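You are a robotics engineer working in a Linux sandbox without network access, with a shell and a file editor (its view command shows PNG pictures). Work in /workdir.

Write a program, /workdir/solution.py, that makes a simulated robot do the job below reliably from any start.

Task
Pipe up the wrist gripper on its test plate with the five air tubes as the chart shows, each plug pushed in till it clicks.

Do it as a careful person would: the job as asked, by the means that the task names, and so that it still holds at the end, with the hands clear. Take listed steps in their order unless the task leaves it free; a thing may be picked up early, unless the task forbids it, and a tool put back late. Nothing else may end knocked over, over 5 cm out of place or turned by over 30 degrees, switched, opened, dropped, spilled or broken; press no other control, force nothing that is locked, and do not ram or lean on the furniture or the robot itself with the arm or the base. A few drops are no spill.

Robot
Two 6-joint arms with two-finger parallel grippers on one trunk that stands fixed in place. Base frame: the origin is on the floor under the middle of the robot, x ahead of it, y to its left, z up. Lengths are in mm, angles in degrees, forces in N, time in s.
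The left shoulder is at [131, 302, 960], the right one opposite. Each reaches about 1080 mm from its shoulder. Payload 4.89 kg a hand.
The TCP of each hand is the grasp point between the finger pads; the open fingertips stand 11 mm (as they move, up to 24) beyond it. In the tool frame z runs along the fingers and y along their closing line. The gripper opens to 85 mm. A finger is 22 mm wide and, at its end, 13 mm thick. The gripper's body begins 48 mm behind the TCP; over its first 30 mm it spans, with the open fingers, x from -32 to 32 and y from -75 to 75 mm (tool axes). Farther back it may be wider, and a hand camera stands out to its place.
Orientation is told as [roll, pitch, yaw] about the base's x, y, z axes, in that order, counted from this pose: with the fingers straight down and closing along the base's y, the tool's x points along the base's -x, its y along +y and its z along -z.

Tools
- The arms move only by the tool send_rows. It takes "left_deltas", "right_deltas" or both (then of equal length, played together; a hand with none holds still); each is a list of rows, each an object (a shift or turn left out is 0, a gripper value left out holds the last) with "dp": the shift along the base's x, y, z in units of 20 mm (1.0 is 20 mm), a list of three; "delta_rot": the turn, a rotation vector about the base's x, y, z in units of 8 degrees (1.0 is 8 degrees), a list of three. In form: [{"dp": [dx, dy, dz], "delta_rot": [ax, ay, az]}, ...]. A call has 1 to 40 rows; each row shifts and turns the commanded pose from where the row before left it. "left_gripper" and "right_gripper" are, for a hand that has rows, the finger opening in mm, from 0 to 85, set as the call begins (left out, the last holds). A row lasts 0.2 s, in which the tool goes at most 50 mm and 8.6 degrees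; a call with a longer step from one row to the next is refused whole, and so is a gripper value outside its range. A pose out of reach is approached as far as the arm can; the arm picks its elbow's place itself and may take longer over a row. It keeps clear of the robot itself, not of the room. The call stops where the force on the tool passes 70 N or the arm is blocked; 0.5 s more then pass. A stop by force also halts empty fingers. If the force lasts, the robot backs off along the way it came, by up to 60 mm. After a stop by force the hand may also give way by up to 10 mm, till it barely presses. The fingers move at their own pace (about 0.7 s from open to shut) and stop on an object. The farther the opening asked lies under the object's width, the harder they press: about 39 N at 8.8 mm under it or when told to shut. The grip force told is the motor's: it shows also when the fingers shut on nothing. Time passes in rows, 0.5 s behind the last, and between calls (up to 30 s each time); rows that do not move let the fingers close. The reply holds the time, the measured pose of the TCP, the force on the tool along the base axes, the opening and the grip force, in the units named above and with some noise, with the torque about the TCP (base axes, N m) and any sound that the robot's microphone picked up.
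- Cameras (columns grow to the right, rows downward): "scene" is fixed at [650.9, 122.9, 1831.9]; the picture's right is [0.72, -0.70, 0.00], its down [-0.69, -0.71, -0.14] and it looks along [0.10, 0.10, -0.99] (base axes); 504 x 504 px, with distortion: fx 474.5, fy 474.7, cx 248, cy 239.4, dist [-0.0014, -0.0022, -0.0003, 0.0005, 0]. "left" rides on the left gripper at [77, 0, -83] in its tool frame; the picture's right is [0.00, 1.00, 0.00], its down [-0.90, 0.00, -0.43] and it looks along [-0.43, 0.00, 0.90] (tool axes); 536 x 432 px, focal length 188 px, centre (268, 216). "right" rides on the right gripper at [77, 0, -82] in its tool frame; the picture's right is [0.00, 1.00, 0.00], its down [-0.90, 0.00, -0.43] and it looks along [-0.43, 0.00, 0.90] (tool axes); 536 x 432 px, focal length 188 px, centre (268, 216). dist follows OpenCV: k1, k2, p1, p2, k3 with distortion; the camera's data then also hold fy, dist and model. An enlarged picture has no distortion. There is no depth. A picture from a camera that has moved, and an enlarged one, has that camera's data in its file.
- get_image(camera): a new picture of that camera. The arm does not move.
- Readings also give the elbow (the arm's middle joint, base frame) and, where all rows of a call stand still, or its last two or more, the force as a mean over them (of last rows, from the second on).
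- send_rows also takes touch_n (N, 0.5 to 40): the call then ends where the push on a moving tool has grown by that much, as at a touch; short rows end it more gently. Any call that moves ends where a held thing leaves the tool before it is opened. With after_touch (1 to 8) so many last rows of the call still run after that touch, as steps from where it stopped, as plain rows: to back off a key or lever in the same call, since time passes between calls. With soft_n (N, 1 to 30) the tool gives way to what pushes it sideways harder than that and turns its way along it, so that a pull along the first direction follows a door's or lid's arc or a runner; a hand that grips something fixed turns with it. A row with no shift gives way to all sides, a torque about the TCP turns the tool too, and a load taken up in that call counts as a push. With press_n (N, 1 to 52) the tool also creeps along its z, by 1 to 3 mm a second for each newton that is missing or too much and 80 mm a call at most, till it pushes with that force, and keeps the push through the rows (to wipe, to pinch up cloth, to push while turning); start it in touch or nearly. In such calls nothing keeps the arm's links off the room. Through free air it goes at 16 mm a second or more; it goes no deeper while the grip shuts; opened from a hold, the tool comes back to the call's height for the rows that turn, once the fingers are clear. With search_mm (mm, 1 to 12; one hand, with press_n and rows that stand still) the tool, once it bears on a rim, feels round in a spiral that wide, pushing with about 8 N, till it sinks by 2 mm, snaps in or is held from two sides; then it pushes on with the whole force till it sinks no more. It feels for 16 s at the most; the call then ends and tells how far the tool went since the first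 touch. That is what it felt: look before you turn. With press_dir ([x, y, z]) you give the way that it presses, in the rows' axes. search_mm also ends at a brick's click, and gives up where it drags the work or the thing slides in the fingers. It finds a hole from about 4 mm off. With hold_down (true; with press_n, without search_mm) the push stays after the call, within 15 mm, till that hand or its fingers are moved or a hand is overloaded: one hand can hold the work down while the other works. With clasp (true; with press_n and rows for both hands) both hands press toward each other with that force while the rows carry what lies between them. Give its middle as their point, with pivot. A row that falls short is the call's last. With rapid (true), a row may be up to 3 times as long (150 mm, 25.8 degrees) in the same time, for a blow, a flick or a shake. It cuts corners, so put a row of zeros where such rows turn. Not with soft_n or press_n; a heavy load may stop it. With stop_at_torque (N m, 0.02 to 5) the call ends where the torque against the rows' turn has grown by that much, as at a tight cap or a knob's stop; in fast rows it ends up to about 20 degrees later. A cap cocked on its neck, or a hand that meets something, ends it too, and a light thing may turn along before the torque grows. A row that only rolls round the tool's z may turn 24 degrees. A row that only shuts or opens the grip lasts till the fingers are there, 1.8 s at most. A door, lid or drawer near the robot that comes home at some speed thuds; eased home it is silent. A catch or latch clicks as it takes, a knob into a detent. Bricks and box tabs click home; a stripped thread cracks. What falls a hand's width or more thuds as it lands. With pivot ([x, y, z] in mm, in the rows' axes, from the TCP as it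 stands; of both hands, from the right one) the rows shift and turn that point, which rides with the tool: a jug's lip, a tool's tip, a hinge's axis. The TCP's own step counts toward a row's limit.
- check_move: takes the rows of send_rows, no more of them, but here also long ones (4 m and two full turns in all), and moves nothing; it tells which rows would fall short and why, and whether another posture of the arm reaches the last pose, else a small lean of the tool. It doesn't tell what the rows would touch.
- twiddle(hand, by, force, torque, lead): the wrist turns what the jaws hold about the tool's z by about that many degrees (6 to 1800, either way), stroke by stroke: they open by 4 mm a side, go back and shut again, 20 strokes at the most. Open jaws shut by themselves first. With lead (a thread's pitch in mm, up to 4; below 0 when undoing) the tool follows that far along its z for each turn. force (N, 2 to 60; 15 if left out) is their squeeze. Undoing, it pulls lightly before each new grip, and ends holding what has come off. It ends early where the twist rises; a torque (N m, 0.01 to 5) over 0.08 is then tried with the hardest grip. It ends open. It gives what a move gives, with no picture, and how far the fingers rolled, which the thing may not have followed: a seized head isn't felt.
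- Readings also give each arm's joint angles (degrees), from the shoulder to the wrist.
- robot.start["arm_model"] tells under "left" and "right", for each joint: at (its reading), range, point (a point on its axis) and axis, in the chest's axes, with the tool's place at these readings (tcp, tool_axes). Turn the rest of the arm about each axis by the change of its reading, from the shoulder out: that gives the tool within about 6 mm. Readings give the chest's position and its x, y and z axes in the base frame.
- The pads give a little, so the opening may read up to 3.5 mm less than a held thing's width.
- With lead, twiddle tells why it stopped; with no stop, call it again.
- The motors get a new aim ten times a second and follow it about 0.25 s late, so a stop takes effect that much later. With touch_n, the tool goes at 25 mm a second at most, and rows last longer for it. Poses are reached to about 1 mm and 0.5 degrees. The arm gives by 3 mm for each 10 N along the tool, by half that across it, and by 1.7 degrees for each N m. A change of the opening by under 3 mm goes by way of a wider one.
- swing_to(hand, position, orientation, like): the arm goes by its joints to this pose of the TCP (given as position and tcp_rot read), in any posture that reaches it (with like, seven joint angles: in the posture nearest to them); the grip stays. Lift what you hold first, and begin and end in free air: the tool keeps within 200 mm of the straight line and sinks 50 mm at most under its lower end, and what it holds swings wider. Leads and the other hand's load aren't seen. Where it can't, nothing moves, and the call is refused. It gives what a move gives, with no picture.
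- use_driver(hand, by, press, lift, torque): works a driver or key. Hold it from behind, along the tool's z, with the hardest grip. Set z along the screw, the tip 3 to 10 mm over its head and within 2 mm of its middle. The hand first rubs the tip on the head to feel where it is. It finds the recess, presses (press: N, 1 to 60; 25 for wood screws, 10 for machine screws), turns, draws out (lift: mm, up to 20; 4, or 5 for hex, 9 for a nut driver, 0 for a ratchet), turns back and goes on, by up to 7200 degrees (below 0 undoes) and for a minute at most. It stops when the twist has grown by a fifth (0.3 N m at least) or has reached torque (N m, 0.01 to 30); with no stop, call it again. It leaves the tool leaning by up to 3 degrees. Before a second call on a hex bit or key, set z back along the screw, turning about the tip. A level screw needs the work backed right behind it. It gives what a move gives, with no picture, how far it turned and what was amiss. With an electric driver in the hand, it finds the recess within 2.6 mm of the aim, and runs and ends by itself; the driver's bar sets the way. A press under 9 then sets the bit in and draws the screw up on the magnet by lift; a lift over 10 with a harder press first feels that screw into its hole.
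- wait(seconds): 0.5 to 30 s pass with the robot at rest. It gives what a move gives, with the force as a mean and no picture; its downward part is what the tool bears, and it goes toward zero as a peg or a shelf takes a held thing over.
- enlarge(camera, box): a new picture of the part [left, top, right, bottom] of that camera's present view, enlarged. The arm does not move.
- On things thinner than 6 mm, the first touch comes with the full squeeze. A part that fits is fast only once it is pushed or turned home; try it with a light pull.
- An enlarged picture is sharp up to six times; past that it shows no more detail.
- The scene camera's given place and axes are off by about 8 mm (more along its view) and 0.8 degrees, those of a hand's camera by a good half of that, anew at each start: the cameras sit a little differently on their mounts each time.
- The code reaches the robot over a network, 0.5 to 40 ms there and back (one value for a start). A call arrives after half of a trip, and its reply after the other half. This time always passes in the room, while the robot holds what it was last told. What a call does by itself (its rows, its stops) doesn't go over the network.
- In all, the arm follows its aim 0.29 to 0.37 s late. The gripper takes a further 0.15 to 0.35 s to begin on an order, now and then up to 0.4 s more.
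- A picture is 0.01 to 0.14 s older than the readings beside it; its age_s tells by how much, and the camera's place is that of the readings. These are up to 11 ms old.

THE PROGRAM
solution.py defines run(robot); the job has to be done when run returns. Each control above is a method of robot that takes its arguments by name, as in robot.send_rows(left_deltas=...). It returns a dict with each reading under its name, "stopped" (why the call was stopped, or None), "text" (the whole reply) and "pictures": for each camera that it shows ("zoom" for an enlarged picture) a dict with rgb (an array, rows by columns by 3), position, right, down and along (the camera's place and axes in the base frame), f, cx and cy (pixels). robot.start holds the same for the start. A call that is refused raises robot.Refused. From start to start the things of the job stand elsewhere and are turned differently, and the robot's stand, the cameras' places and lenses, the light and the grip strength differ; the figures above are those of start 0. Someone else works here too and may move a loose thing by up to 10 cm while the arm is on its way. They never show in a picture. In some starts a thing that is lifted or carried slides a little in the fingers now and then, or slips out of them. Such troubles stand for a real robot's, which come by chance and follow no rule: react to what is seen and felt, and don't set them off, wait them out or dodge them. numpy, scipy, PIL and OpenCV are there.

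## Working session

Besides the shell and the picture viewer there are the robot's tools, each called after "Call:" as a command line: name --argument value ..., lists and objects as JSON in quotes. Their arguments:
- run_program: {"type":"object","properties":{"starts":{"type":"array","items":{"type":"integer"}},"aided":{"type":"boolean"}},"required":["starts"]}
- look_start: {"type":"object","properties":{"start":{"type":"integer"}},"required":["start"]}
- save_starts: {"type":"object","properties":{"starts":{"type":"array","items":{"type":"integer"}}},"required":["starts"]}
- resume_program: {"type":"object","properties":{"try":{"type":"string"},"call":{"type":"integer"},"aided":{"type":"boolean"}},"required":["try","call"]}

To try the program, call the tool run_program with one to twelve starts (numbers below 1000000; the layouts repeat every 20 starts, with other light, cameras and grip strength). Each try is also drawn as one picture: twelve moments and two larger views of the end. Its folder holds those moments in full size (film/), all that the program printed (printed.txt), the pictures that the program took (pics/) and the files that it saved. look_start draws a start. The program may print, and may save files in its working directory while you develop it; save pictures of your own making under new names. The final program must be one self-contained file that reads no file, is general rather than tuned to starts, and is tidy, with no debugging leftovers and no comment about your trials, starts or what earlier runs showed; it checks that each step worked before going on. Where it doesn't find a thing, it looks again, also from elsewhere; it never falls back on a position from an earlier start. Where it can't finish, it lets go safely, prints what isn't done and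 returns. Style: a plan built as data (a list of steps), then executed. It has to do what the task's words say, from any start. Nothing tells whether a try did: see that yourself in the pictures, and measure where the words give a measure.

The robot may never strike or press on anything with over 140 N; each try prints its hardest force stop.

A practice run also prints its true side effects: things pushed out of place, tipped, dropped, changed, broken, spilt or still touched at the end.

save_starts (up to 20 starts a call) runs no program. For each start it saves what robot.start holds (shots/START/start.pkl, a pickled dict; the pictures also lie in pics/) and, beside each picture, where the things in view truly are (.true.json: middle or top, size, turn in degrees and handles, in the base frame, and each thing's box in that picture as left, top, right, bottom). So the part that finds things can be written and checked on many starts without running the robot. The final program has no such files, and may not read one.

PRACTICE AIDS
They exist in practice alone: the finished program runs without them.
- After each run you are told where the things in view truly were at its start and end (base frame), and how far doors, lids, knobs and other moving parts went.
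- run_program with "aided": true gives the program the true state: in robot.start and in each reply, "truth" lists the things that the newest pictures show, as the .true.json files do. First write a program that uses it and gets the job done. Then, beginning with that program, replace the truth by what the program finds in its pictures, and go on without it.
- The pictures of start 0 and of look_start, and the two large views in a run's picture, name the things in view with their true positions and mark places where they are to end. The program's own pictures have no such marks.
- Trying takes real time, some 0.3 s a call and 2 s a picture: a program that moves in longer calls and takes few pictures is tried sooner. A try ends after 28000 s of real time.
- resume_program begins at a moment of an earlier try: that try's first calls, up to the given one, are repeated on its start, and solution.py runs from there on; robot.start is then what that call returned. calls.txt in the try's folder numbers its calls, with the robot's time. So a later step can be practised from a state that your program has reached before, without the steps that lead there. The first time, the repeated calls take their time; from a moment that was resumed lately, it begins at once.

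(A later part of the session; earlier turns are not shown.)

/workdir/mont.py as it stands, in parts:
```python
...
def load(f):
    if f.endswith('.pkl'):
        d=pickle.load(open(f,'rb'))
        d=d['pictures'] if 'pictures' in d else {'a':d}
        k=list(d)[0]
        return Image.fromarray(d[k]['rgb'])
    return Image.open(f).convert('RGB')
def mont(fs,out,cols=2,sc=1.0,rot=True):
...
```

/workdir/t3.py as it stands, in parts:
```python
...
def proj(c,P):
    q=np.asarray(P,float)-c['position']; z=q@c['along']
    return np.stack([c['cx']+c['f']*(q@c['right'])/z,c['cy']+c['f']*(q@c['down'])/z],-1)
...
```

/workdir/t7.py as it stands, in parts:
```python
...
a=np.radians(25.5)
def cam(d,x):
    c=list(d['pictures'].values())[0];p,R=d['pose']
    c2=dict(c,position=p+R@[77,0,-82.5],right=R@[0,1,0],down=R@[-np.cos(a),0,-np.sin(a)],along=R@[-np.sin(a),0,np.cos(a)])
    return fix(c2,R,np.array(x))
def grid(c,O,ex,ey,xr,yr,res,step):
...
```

```bash
cd /workdir; cat runs/009_start1/solution.py; echo -----; cat mont.py; echo ----; cat top.py; echo; cat t7.py; ls runs
```

```text
import numpy as np, pickle
from scipy.spatial.transform import Rotation as Rot
DOWN = np.diag([-1.0, 1.0, -1.0])
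def rv(*v): return Rot.from_rotvec(np.radians(v)).as_matrix()
def tool(r): return Rot.from_euler('xyz', r, degrees=True).as_matrix() @ DOWN
class H:
    def __init__(s, robot, name):
        s.r = robot; s.n = name; s.last = robot.start; s.sync()
    def meas(s): return np.array(s.last[s.n + '_position'], float), tool(s.last[s.n + '_tcp_rot'])
    def sync(s): s.p, s.R = s.meas()
    def go(s, p, R=None, grip=None, step=40, still=0, **kw):
        R = s.R if R is None else R
        d = np.array(p, float) - s.p
        w = np.degrees(Rot.from_matrix(R @ s.R.T).as_rotvec())
        n = int(max(1, np.ceil(np.linalg.norm(d) / step), np.ceil(np.linalg.norm(w) / 8)))
        a = {s.n + '_deltas': [{'dp': list(d / n / 20), 'delta_rot': list(w / n / 8)}] * n + [{}] * still}
        if grip is not None: a[s.n + '_gripper'] = grip
        s.last = s.r.send_rows(**a, **kw)
        s.p, s.R = np.array(p, float), R
        if s.last['stopped']: s.sync()
        return s.last
    def show(s, tag=''):
        l, h = s.last, s.n
        print(tag, 't', l['t'], l[h + '_position'], l[h + '_tcp_rot'], 'F', l[h + '_ft_force'], 'w', l[h + '_gripper_width'], (l['stopped'] or '')[:50],
          [x for x in l['text'].split('\n') if not x.startswith(('left', 'right', 'chest', 't:', 'stopped'))])
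    def pic(s, name, box=None):
        rep = s.r.get_image(camera=s.n) if box is None else s.r.enlarge(camera=s.n, box=box)
        rep['pose'] = s.meas(); rep['hand'] = s.n
        pickle.dump(rep, open(f'{name}.pkl', 'wb'))
        return rep
def truth(rep, word):
    for t in rep.get('truth', []):
        if word in t['name']: print('      ', {k: v for k, v in t.items() if k not in ('box','size','name')})
class Chain:
    def __init__(s,m,chest):
        j=[i for i,a in enumerate(m['axis']) if any(a)]
        s.at=np.array(m['at'])[j];s.pt=np.array(m['point'])[j]+chest;s.ax=np.array(m['axis'])[j];s.rng=np.array(m['range'])[j]
        s.p=np.array(m['tcp'])+chest;s.R=np.array(m['tool_axes']).T
    def fk(s,q):
        R=np.eye(3);t=np.zeros(3);P=[];A=[]
        for Q,p,a in zip(Rot.from_rotvec(s.ax*np.radians(q-s.at)[:,None]).as_matrix(),s.pt,s.ax):
            P.append(R@p+t);A.append(R@a);t=t+R@(p-Q@p);R=R@Q
        return R@s.p+t,R@s.R,np.array(P),np.array(A)
    def ik(s,p,R):
        q=s.at.copy()
        for i in range(60):
            p0,R0,P,A=s.fk(q)
            e=np.r_[p-p0,300*Rot.from_matrix(R@R0.T).as_rotvec()]
            if np.linalg.norm(e)<0.5: return q
            J=np.r_[np.cross(A,p0-P).T,300*A.T]
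            dq=np.degrees(J.T@np.linalg.solve(J@J.T+100*np.eye(6),e))
            q=np.clip(q+dq*min(1,15/abs(dq).max()),s.rng[:,0],s.rng[:,1])
        return None
PORT = dict(LO=(816,268,773),LG=(816,226,773),RG=(816,134,773),RO=(816,92,773),AIR=(900,286,840),P=(900,228,840),A=(900,190,840),B=(900,152,840),C=(900,114,840),D=(900,76,840))
def plugs(rep, col):
    out = []
    for t in rep['truth']:
        if t['name'] == col + ' tube plug':
            y, tl = np.radians(t['yaw'] + 90), np.radians(t['tilt'])
            out.append((np.array(t['centre']), np.array([np.cos(y) * np.sin(tl), np.sin(y) * np.sin(tl), np.cos(tl)])))
    return out
def run(robot):
    np.set_printoptions(precision=1, suppress=True)
    h = H(robot, 'left'); ch = Chain(robot.start['arm_model']['left'], np.array(robot.start['chest position']))
    r = H(robot, 'right'); r.go([450, -330, 1050])
    def exact(p):
        for k in range(4):
            e = np.array(p) - h.meas()[0]
            if np.abs(e[1:]).max() < 0.4: break
            h.go(h.p + e, still=1)
    def inhand(col, tag):
        rep = robot.get_image(camera='left'); p, R = h.meas()
        c, a = min(plugs(rep, col), key=lambda x: np.linalg.norm(x[0] - p))
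        return R.T @ (c - p), R.T @ a
    steps = [('yellow','RO'),('red','RG'),('black','LO'),('green','LG'),('black','D'),('green','C'),('yellow','B'),('red','A'),('blue','P'),('blue','AIR')]
    for n, (col, port) in enumerate(steps):
        h.go([520, 480, 1000], DOWN, grip=28, step=48)
        rep = robot.enlarge(camera='scene', box=[0, 0, 504, 504]); pickle.dump(rep, open(f's{n}.pkl', 'wb'))
        best = None
        for c, a in plugs(rep, col):
            if c[2] > 762: continue
            yaw = np.degrees(np.arctan2(a[1], a[0]))
            for t in (0, 15, 30):
                R = rv(0, 0, yaw) @ rv(0, -t, 0) @ DOWN
                p = c - 7 * a - {0: 18.5, 15: 17, 30: 16}[t] * R[:, 2]
                q = ch.ik(p + [0, 0, 50], R)
                if q is not None and q[2] > 15:
                    cost = t + (100 if c[0] > 850 and abs(c[1] - 180) < 200 else 0) + abs(c[1] - 180) * 0.01
                    if best is None or cost < best[0]: best = cost, p, R, t, c, yaw
                    break
        if best is None: print(col, 'unreachable', plugs(rep, col)); continue
        _, p, R, t, c, yaw = best
        print(col, port, 'from', c, round(yaw), 'tilt', t)
        h.go([p[0] - 30, p[1], 900], R, step=48); h.go(p + [0, 0, 30], still=1); h.pic(f'g{n}')
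        h.go(p + [0, 0, 6], step=10); h.go(p + (h.p - h.meas()[0]), step=3)
        h.go(h.p, grip=0, still=4)
        high = PORT[port][2] > 800
        h.go(p + [0, 0, 50], step=15); o0 = inhand(col, 'lift')
        R2 = rv(0, -t, 0) @ DOWN
        W = np.array(PORT[port], float)
        h.go([min(p[0], 750), p[1], 830 if not high else 900], R2, step=25)
        h.go([750 if not high else 830, W[1], 830 if not high else 900], R2, step=25)
        o1 = inhand(col, 'carry')
        S = W - [22 + 3, 0, 0] - R2 @ o1[0] * [1, 0, 1]
        h.go(S + [-3, 0, 30], step=20); h.go(S + [-1, 0, 0], step=10, still=1); exact(S)
        o2 = inhand(col, 'port'); h.pic(f'p{n}')
        print('     ', h.last['left_gripper_width'], o0[0], o0[1] * 57, '|', o1[0], o1[1] * 57, '|', o2[0], o2[1] * 57)
        h.go(h.p + [8, 0, 0], step=2, still=1)
        if h.meas()[0][0] < S[0] + 5:
            h.show('      blocked')
            h.go(h.p - [6, 0, 0], step=2)
            h.last = robot.send_rows(left_deltas=[{}] * 5, press_n=4, press_dir=[1, 0, 0], search_mm=5); h.sync(); h.show('      search')
            h.go(h.p + (h.R - R2) @ o2[0], R2)
        h.go(h.p + [17, 0, 0], step=2, still=2); h.show('      push')
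        h.go(h.p - [7, 0, 0], step=3)
        h.go(h.p, grip=26, still=3)
        h.go(h.p + [0, 0, 70], step=20)
    h.go([520, 480, 1000], DOWN, grip=28, step=48)
    rep = robot.enlarge(camera='scene', box=[0, 0, 504, 504]); pickle.dump(rep, open(f's10.pkl', 'wb'))
-----
import sys,pickle
from PIL import Image, ImageDraw
def load(f):
    if f.endswith('.pkl'):
        d=pickle.load(open(f,'rb'))
        d=d['pictures'] if 'pictures' in d else {'a':d}
        k=list(d)[0]
        return Image.fromarray(d[k]['rgb'])
    return Image.open(f).convert('RGB')
def mont(fs,out,cols=2,sc=1.0,rot=True):
    ims=[]
    for f in fs:
        im=load(f) if isinstance(f,str) else Image.fromarray(f)
        if rot and im.size==(536,432): im=im.rotate(180)
        im=im.resize((int(im.size[0]*sc),int(im.size[1]*sc)),Image.LANCZOS)
        if isinstance(f,str): ImageDraw.Draw(im).text((3,3),f.split('/')[-1],fill=(255,0,255))
        ims.append(im)
    w=max(i.size[0] for i in ims);h=max(i.size[1] for i in ims)
    W=Image.new('RGB',(w*cols,h*((len(ims)+cols-1)//cols)))
    for i,im in enumerate(ims): W.paste(im,((i%cols)*w,(i//cols)*h))
    W.save(out)
if __name__=='__main__':
    mont(sys.argv[4:],sys.argv[1],int(sys.argv[2]),float(sys.argv[3]))
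----
import sys,pickle,numpy as np,cv2
from t3 import proj
from mont import mont
def top(f,res=1.6,z=750):
    c=list(pickle.load(open(f,'rb'))['pictures'].values())[0]
    X,Y=np.meshgrid(np.arange(1060,500,-res),np.arange(620,-220,-res),indexing='ij')
    uv=proj(c,np.stack([X,Y,X*0+z],-1)).astype(np.float32)
    im=cv2.remap(c['rgb'],uv[...,0],uv[...,1],cv2.INTER_CUBIC)
    cv2.putText(im,f.split('/',1)[1],(2,12),0,0.4,(255,0,255));return im
if __name__=='__main__': mont([top(f) for f in sys.argv[1:]],'v/a.png',3,1)

from t3 import *
from mont import mont
a=np.radians(25.5)
def cam(d,x):
    c=list(d['pictures'].values())[0];p,R=d['pose']
    c2=dict(c,position=p+R@[77,0,-82.5],right=R@[0,1,0],down=R@[-np.cos(a),0,-np.sin(a)],along=R@[-np.sin(a),0,np.cos(a)])
    return fix(c2,R,np.array(x))
def grid(c,O,ex,ey,xr,yr,res,step):
    X,Y=np.meshgrid(np.arange(*xr,res),np.arange(*yr,res))
    uv=proj(c,O+X[...,None]*ex+Y[...,None]*ey).astype(np.float32)
    im=cv2.remap(c['rgb'],uv[...,0],uv[...,1],cv2.INTER_CUBIC)
    im=(255*(im/255.)**0.7).astype(np.uint8);g=im.copy()
    for x in range(int(np.ceil(xr[0]/step)*step),xr[1],step):
        u=int(round((x-xr[0])/res));cv2.line(g,(u,0),(u,2000),(255,0,255),1);cv2.putText(im,str(x),(u,10),0,0.33,(255,0,255))
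    for y in range(int(np.ceil(yr[0]/step)*step),yr[1],step):
        u=int(round((y-yr[0])/res));cv2.line(g,(0,u),(2000,u),(255,0,255),1);cv2.putText(im,str(y),(0,u),0,0.33,(255,0,255))
    return (im*0.7+g*0.3).astype(np.uint8)
XR=[6.35,-1.44,-9.74,0.03,-0.1,0.13];XL=[-0.55,-1.6,7.41,-0.42,0.13,-0.22]
if __name__=='__main__':
    L=lambda n:pickle.load(open(f'runs/010_start0/{n}.pkl','rb'))
    ims=[]
    d=L('side24');p,R=d['left'];ims.append(grid(cam(d,XR),p,-R[:,0],R[:,2],(-140,70),(-170,40),0.42,20))
    d=L('front24');p,R=d['left'];ims.append(grid(cam(d,XR),p,R[:,1],R[:,2],(-105,105),(-170,40),0.42,20))
    d=L('held');p,R=d['left'];ims.append(grid(cam(d,XR),p,-R[:,0],R[:,2],(-35,40),(-25,50),0.15,5))
    d=L('plate');ims.append(grid(cam(d,XR),np.array([816,57,740.]),np.array([1,0,0]),np.array([0,0,-1]),(-20,190),(-170,40),0.42,20))
    d=pickle.load(open('runs/006_start0/left6.pkl','rb'));ims.append(grid(cam(d,XL),np.array([920,180,740.]),np.array([0,-1,0]),np.array([0,0,-1]),(-160,160),(-170,40),0.64,20))
    d=pickle.load(open('runs/006_start0/left0.pkl','rb'));ims.append(grid(cam(d,XL),np.array([816,180,750.]),np.array([0,-1,0]),np.array([-1,0,0]),(-170,170),(-240,40),0.68,20))
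    mont(ims,'v/a.png',3,1)
002_start0
003_start0
004_start0
005_start0
006_start0
006_start19
006_start8
007_start0
008_start0
009_start1
009_start14
009_start15
010_start0
```

```bash
cd /workdir; python3 top.py runs/009_start1/s{0,2,4,6,8,9}.pkl; ls runs/009_start1; cat shots/0/pics/*scene.true.json | head -c 3000
```

```text
calls.txt
film
film.png
g0.pkl
g1.pkl
g2.pkl
g3.pkl
g4.pkl
g5.pkl
g6.pkl
g7.pkl
g8.pkl
g9.pkl
p0.pkl
p1.pkl
p2.pkl
p3.pkl
p4.pkl
p5.pkl
p6.pkl
p7.pkl
p8.pkl
p9.pkl
pics
printed.txt
s0.pkl
s1.pkl
s10.pkl
s2.pkl
s3.pkl
s4.pkl
s5.pkl
s6.pkl
s7.pkl
s8.pkl
s9.pkl
solution.py
{"time_s": 0.0, "things": [{"name": "blue air tube", "centre": [731.0, 520.0, 743.0], "corners": [[683.0, 500.0, 742.0], [801.0, 508.0, 747.0], [797.0, 546.0, 747.0], [677.0, 532.0, 742.0]], "top_z": 747.0, "box": [138, 128, 184, 176]}, {"name": "blue tube plug", "centre": [818.0, 548.0, 747.0], "size": [14.0, 14.0, 44.0], "yaw": -84.0, "tilt": 90, "foot_top_z": [740.0, 754.0], "box": [170, 114, 184, 130]}, {"name": "blue tube plug", "centre": [822.0, 510.0, 747.0], "size": [14.0, 14.0, 44.0], "yaw": -84.0, "tilt": 90, "foot_top_z": [740.0, 754.0], "box": [183, 124, 197, 139]}, {"name": "red air tube", "centre": [863.0, 475.0, 743.0], "corners": [[771.0, 460.0, 742.0], [967.0, 457.0, 747.0], [967.0, 495.0, 747.0], [774.0, 488.0, 742.0]], "top_z": 747.0, "box": [181, 95, 250, 162]}, {"name": "red tube plug", "centre": [988.0, 495.0, 747.0], "size": [14.0, 14.0, 44.0], "yaw": -90.0, "tilt": 90, "foot_top_z": [740.0, 754.0], "box": [238, 82, 252, 97]}, {"name": "red tube plug", "centre": [988.0, 457.0, 747.0], "size": [14.0, 14.0, 44.0], "yaw": -90.0, "tilt": 90, "foot_top_z": [740.0, 754.0], "box": [249, 93, 263, 108]}, {"name": "yellow air tube", "centre": [725.0, 432.0, 743.0],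 "corners": [[813.0, 376.0, 747.0], [828.0, 411.0, 747.0], [646.0, 479.0, 742.0], [636.0, 454.0, 742.0]], "top_z": 747.0, "box": [143, 159, 227, 205]}, {"name": "yellow tube plug", "centre": [847.0, 403.0, 747.0], "size": [14.0, 14.0, 44.0], "yaw": -112.0, "tilt": 90, "foot_top_z": [740.0, 754.0], "box": [220, 152, 238, 161]}, {"name": "yellow tube plug", "centre": [833.0, 368.0, 747.0], "size": [14.0, 14.0, 44.0], "yaw": -112.0, "tilt": 90, "foot_top_z": [740.0, 754.0], "box": [226, 166, 244, 177]}, {"name": "green air tube", "centre": [860.0, -14.0, 745.0], "corners": [[771.0, -44.0, 743.0], [974.0, -24.0, 747.0], [960.0, 19.0, 747.0], [768.0, -17.0, 748.0]], "top_z": 748.0, "box": [332, 240, 399, 320]}, {"name": "green tube plug", "centre": [981.0, 20.0, 747.0], "size": [14.0, 14.0, 44.0], "yaw": -87.0, "tilt": 90, "foot_top_z": [738.0, 755.0], "box": [379, 227, 394, 242]}, {"name": "green tube plug", "centre": [995.0, -23.0, 747.0], "size": [14.0, 14.0, 44.0], "yaw": -87.0, "tilt": 90, "foot_top_z": [738.0, 755.0], "box": [397, 236, 412, 251]}, {"name": "black air tube", "centre": [878.0, -55.0, 744.0], "corners": [[966.0, -122.0, 747.0], [992.0, -87.0, 747.0], [799.0, 6.0, 742.0], [784.0, -17.0, 745.0]], "top_z": 747.0, "box": [333, 264, 428, 308]}, {"name": "black tube plug", "centre": [1011.0, -96.0, 747.0], "size": [14.0, 14.0, 44.0], "yaw": -114.0, "tilt": 90, "foot_top_z": [739.0, 755.0], "box": [423, 257, 442, 267]}, {"name": "black tube plug", "centre": [986.0, -129.0, 747.0], "size": [14.0, 14.0, 44.0], "yaw": -109.0, "tilt": 90, "foot_top_z": [739.0, 755.0], "box": [426, 274, 445, 285]}, {"name": "knurled collet nut", "centre": [680.0, 704.0, 753.0], "size": [42.0, 42.0, 26.0], "yaw": 180.0, "tilt": 0, "foot_top_z": [740.0, 766.0], "box": [79, 104, 100, 124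]}]
```

View /workdir/v/a.png

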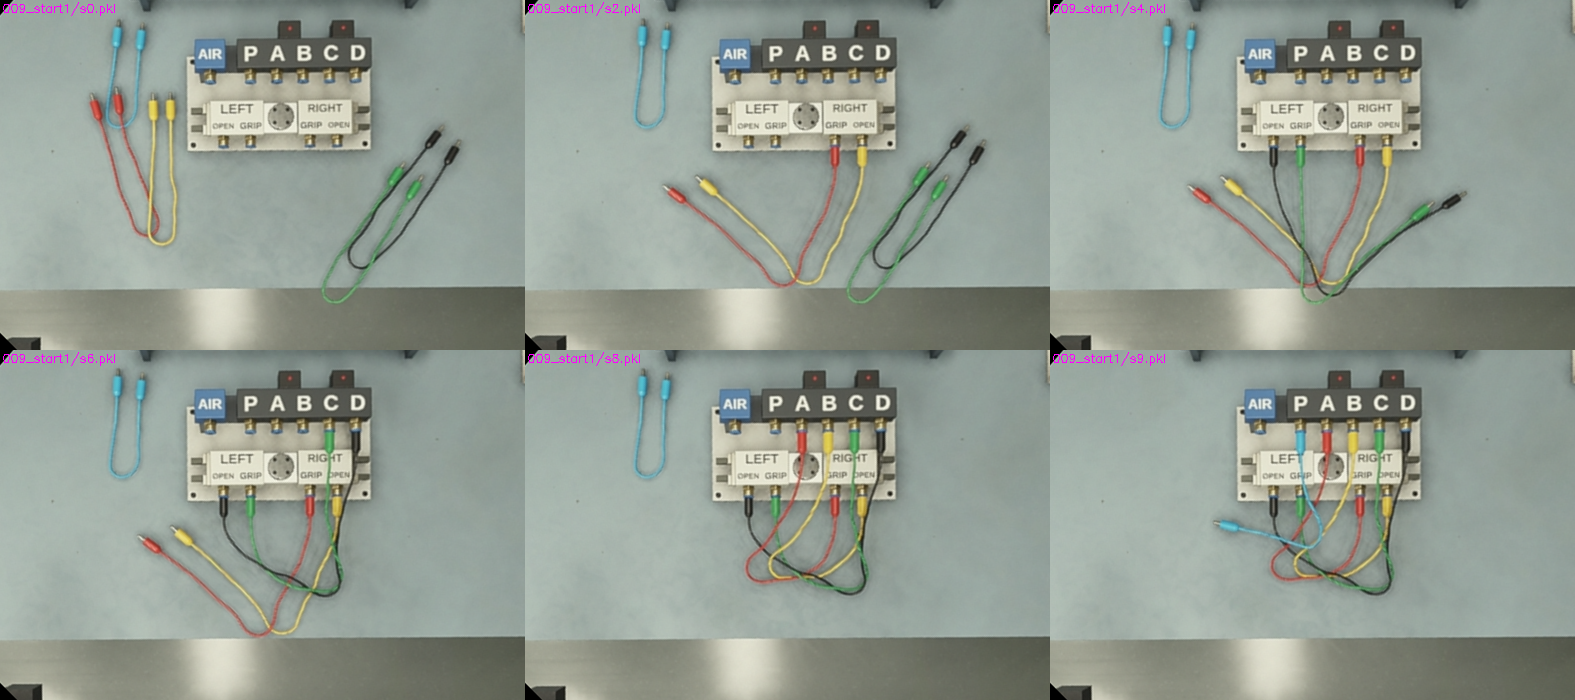

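View /workdir/start0/pics/000_scene.png

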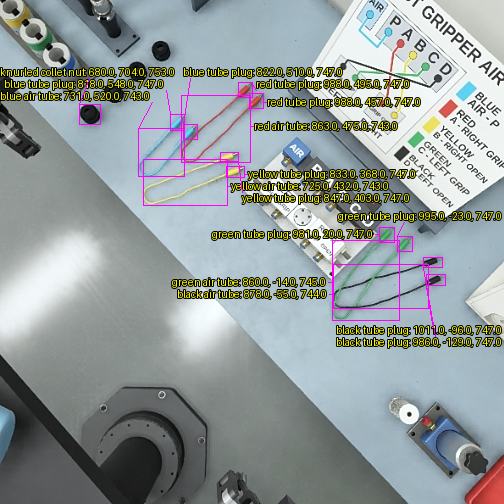

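```bash
cd /workdir; cat > lay.py <<'E'
import json,glob,pickle,numpy as np,cv2
from mont import mont
from t3 import proj
ims=[]
for s in range(20):
    c=pickle.load(open(f'shots/{s}/start.pkl','rb'))['pictures']['scene']
    res=2.2
    X,Y=np.meshgrid(np.arange(1090,580,-res),np.arange(640,-220,-res),indexing='ij')
    uv=proj(c,np.stack([X,Y,X*0+750],-1)).astype(np.float32)
    im=cv2.remap(c['rgb'],uv[...,0],uv[...,1],cv2.INTER_CUBIC)
    cv2.putText(im,str(s),(2,14),0,0.5,(255,0,255));ims.append(im)
    T=json.load(open(glob.glob(f'shots/{s}/pics/*scene.true.json')[0]))['things']
    print(s,' '.join(f"{t['name'][:3]}({t['centre'][0]:.0f},{t['centre'][1]:.0f},{t['yaw']+90:.0f})" for t in T if 'plug' in t['name']))
mont(ims,'v/a.png',4,1)
E
python3 lay.py
```

```text
0 blu(818,548,6) blu(822,510,6) red(988,495,0) red(988,457,0) yel(847,403,-22) yel(833,368,-22) gre(981,20,3) gre(995,-23,3) bla(1011,-96,-24) bla(986,-129,-19)
1 blu(1004,435,-7) blu(999,397,-7) red(888,472,17) red(897,435,8) yel(887,379,2) yel(888,352,0) gre(777,-8,-34) gre(755,-37,-32) bla(835,-68,-38) bla(810,-97,-30)
2 blu(765,541,21) blu(779,505,21) red(958,483,5) red(961,445,5) yel(886,401,1) yel(887,363,1) gre(983,-13,7) gre(988,-51,7) bla(840,-87,2) bla(844,-116,6)
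3 blu(969,469,-28) blu(951,436,-28) red(959,388,-2) red(958,350,-2) yel(828,393,10) yel(834,355,10) gre(783,-4,31) gre(803,-37,31) bla(910,-114,28) bla(928,-148,28)
4 blu(999,488,7) blu(1004,451,7) red(763,463,-17) red(752,427,-17) yel(941,433,10) yel(948,396,10) gre(981,-5,11) gre(988,-42,11) bla(884,-104,-7) bla(880,-142,-7)
5 blu(889,561,-5) blu(885,523,-5) red(959,405,-3) red(957,367,-3) yel(808,389,23) yel(822,354,21) gre(794,14,-17) gre(783,-23,-17) bla(994,-98,22) bla(1009,-133,22)
6 blu(975,577,-5) blu(972,539,-5) red(977,478,-24) red(961,443,-24) yel(841,442,4) yel(843,404,4) gre(762,148,-22) gre(748,112,-22) bla(1015,-29,20) bla(1028,-64,20)
7 blu(838,564,1) blu(839,526,1) red(970,394,2) red(971,356,2) yel(886,390,-7) yel(882,352,-7) gre(953,0,7) gre(958,-38,7) bla(861,-114,36) bla(883,-145,36)
8 blu(1007,469,12) blu(1015,432,12) red(926,504,2) red(928,466,2) yel(899,402,14) yel(908,365,14) gre(996,18,-14) gre(987,-19,-14) bla(922,-95,22) bla(937,-130,22)
9 blu(976,534,-21) blu(962,499,-21) red(871,471,-4) red(868,433,-4) yel(774,395,29) yel(792,362,29) gre(791,-5,5) gre(794,-42,5) bla(949,-35,-2) bla(948,-73,-2)
10 blu(780,543,3) blu(781,505,3) red(892,479,4) red(895,441,4) yel(1001,361,9) yel(1007,324,9) gre(766,117,-28) gre(748,83,-28) bla(973,-58,-15) bla(964,-95,-15)
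11 blu(965,532,14) blu(974,495,14) red(901,478,1) red(900,440,-2) yel(954,401,-21) yel(939,361,-26) gre(774,18,27) gre(791,-16,27) bla(928,-23,2) bla(929,-61,2)
12 blu(1019,467,-10) blu(1013,430,-10) red(787,470,-36) red(765,439,-36) yel(904,425,-6) yel(900,387,-6) gre(754,62,28) gre(772,29,28) bla(967,-44,-31) bla(947,-76,-31)
13 blu(788,558,10) blu(798,519,7) red(916,476,-26) red(900,441,-26) yel(757,313,6) yel(761,275,6) gre(999,-9,0) gre(1002,-47,4) bla(936,-73,-19) bla(923,-108,-14)
14 blu(983,457,18) blu(994,420,18) red(864,478,-3) red(862,440,-3) yel(845,404,2) yel(846,366,2) gre(766,56,0) gre(766,19,0) bla(892,-78,-6) bla(888,-116,-6)
15 blu(935,545,-13) blu(927,508,-13) red(1000,425,-39) red(976,396,-40) yel(809,382,-28) yel(790,348,-28) gre(864,-2,-4) gre(873,-39,7) bla(820,-88,-24) bla(784,-129,-20)
16 blu(963,446,31) blu(979,411,31) red(829,468,-22) red(815,433,-22) yel(898,421,20) yel(908,378,21) gre(924,8,-4) gre(920,-17,-1) bla(949,-100,-22) bla(930,-134,-29)
17 blu(862,551,31) blu(882,519,31) red(802,460,-17) red(790,424,-17) yel(927,439,8) yel(933,401,8) gre(970,-34,-28) gre(952,-67,-28) bla(851,-96,-27) bla(834,-130,-27)
18 blu(905,560,-16) blu(894,524,-16) red(989,454,-33) red(968,422,-33) yel(895,445,6) yel(898,407,6) gre(989,12,0) gre(989,-26,0) bla(971,-96,-3) bla(970,-134,-3)
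19 blu(813,531,-37) blu(790,500,-37) red(998,494,-10) red(992,456,-10) yel(917,416,36) yel(939,385,36) gre(797,-2,-35) gre(775,-33,-35) bla(846,-114,-33) bla(826,-146,-33)
```

View /workdir/v/a.png

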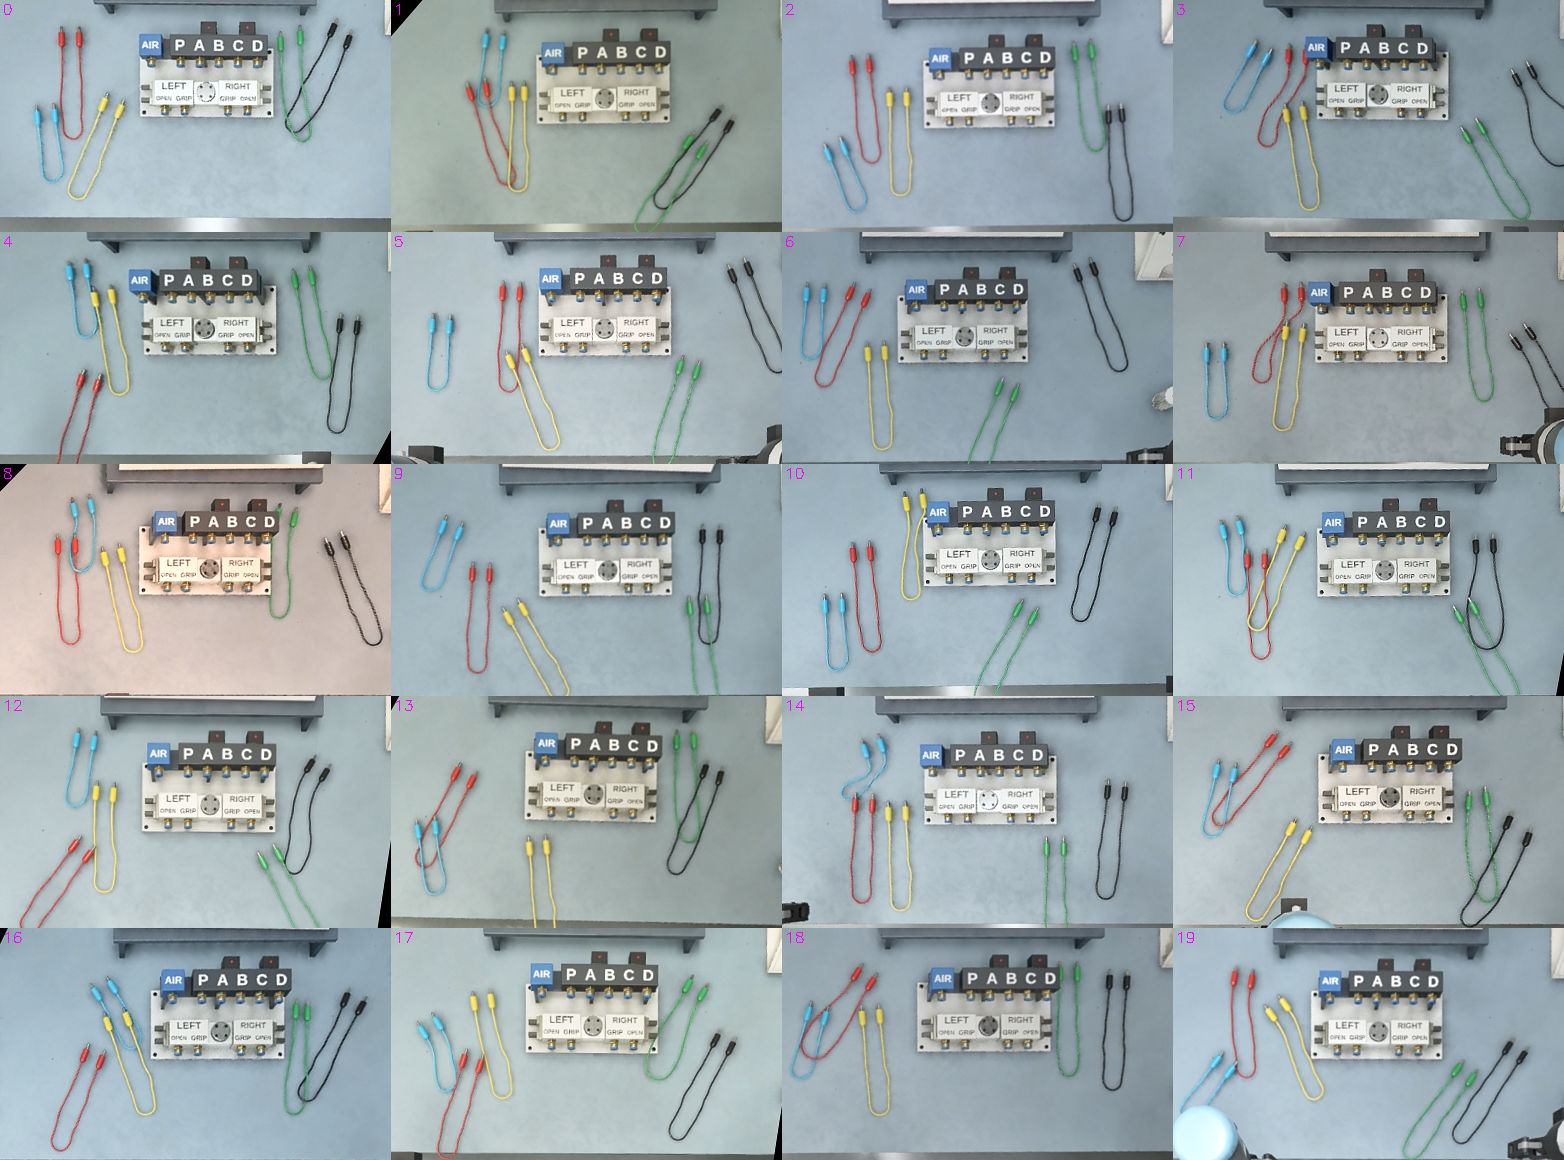

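```bash
cd /workdir; python3 mont.py v/a.png 3 1 runs/010_start0/{held,own,lying}.pkl runs/009_start1/{g2,p5,g9}.pkl; grep -n "held\|own\|lying\|go(" runs/010_start0/solution.py | tail -22
```

```text
11:    def go(s, p, R=None, grip=None, step=40, still=0, **kw):
37:    r.go([650, -250, 1050], rv(0, 0, 45) @ rv(0, -20, 0) @ DOWN); r.show()
38:    r.go([800, -200, 930], Ro, still=3); r.show()
47:    h.go([780, 200, 860], DOWN, grip=24, still=3); h.show()
49:    h.go(h.p, rv(0, 0, -90) @ DOWN, still=3); snap('front24', [780, 200, 920], 3)
50:    h.go([833, 368, 860], rv(0, 0, -22) @ DOWN); 
51:    h.go([826.5, 370.6, 775], still=1); h.go([826.5, 370.6, 765.5], step=3); h.go(h.p, grip=0, still=4)
52:    h.go(h.p + [0, 0, 70], step=20); h.go([760, 300, 830], DOWN, step=25); h.go([775, 92, 825], step=25, still=3); h.show()
53:    snap('held', [780, 92, 810], 6)
54:    truth(h.pic('own', [201, 230, 335, 338]), 'yellow tube plug')
56:    h.go(h.p + [0, 0, -55], step=10); h.go(h.p, grip=24, still=3); h.go(h.p + [0, 0, 100], still=2)
57:    snap('lying', [782, 92, 747], 6)
```

View /workdir/v/a.png

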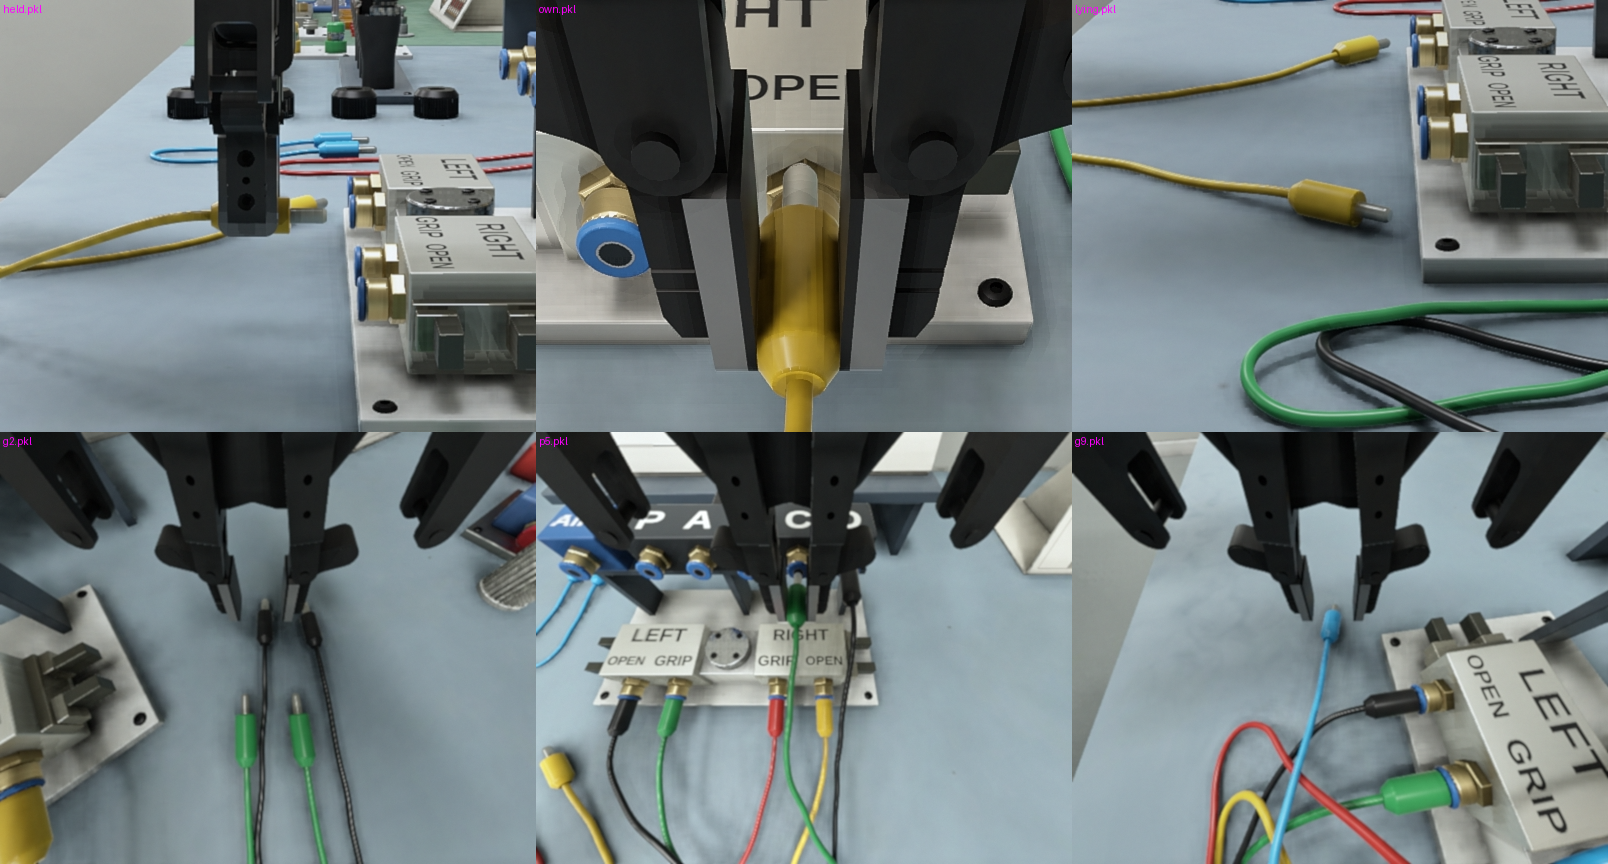

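```bash
cd /workdir; cat > t9.py <<'E'
from t7 import *
d=pickle.load(open('runs/006_start0/left0.pkl','rb'));c=cam(d,XL);print(c['position'])
ims=[grid(c,np.array([816,180,z*1.]),np.array([0,-1,0]),np.array([-1,0,0]),(-170,170),(-240,40),0.5,20) for z in (856,790)]
mont(ims,'v/a.png',2,1)
E
python3 t9.py; python3 - <<'E'
import pickle
d=pickle.load(open('/workdir/shots/0/start.pkl','rb'))
print([k for k in d]); print({k:v for k,v in d['pictures']['scene'].items() if k!='rgb'})
print(d['arm_model']['left'])
d=pickle.load(open('/workdir/runs/009_start1/s0.pkl','rb'))
print([k for k in d]); print({k:v for k,v in d['pictures']['zoom'].items() if k!='rgb'}); print([(t['name'],t['centre']) for t in d['truth'] if 'tube' not in t['name']])
E
```

```text
[ 733.32100084  181.86894573 1023.84184645]
['stopped', 'text', 't', 'left_position', 'left_tcp_rot', 'left_ft_force', 'left_wrist_torque', 'left_gripper_width', 'left_finger_force', 'left_joint angles', 'left_elbow', 'right_position', 'right_tcp_rot', 'right_ft_force', 'right_wrist_torque', 'right_gripper_width', 'right_finger_force', 'right_joint angles', 'right_elbow', 'chest position', 'chest axes', 'pictures', 'arm_model']
{'position': array([ 650.9,  122.9, 1831.9]), 'right': array([ 0.7186, -0.6954,  0.    ]), 'down': array([-0.6881, -0.7111, -0.1445]), 'along': array([ 0.1005,  0.1038, -0.9895]), 'f': 474.5, 'cx': 248.0, 'cy': 239.4, 'fy': 474.7, 'dist': array([-0.0014, -0.0022, -0.0003,  0.0005,  0.    ]), 'model': 'radial', 'age_s': 0.052}
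{'at': [-31.1, 2.93, 0.0, 89.68, 92.62, 90.0, -31.1], 'range': [[-170.0, 170.0], [-95.0, 112.0], [0.0, 0.0], [2.0, 164.0], [-66.0, 273.0], [-170.0, 170.0], [-175.0, 175.0]], 'point': [[60.0, 420.0, 0.0], [131.3, 301.8, 0.0], [131.3, 301.8, 0.0], [82.2, 425.2, 424.4], [417.5, 627.5, 406.6], [483.1, 518.8, 406.6], [568.8, 570.4, 306.6]], 'axis': [[0.0, 0.0, -1.0], [-0.5166, 0.8562, 0.0], [0.0, 0.0, 0.0], [-0.5166, 0.8562, 0.0], [0.5166, -0.8562, 0.0], [0.8562, 0.5166, 0.0], [-0.0001, 0.0, 1.0]], 'slides': [False, False, False, False, False, False, False], 'tcp': [568.8, 570.4, 164.5], 'tool_axes': [[-1.0, 0.0, -0.0001], [0.0, 1.0, 0.0], [0.0001, 0.0, -1.0]]}
['stopped', 'text', '1.00 times; it has an f, cx and cy of its own', 'truth', 'pictures']
{'position': array([ 678.4,  267.4, 1781.2]), 'right': array([-0.7082, -0.706 ,  0.    ]), 'down': array([-0.698 ,  0.7002, -0.1497]), 'along': array([ 0.1057, -0.106 , -0.9887]), 'f': 504.3, 'cx': 248.2, 'cy': 239.1, 'age_s': 0.058}
[('star knob', [745.0, -380.0, 887.0])]
```

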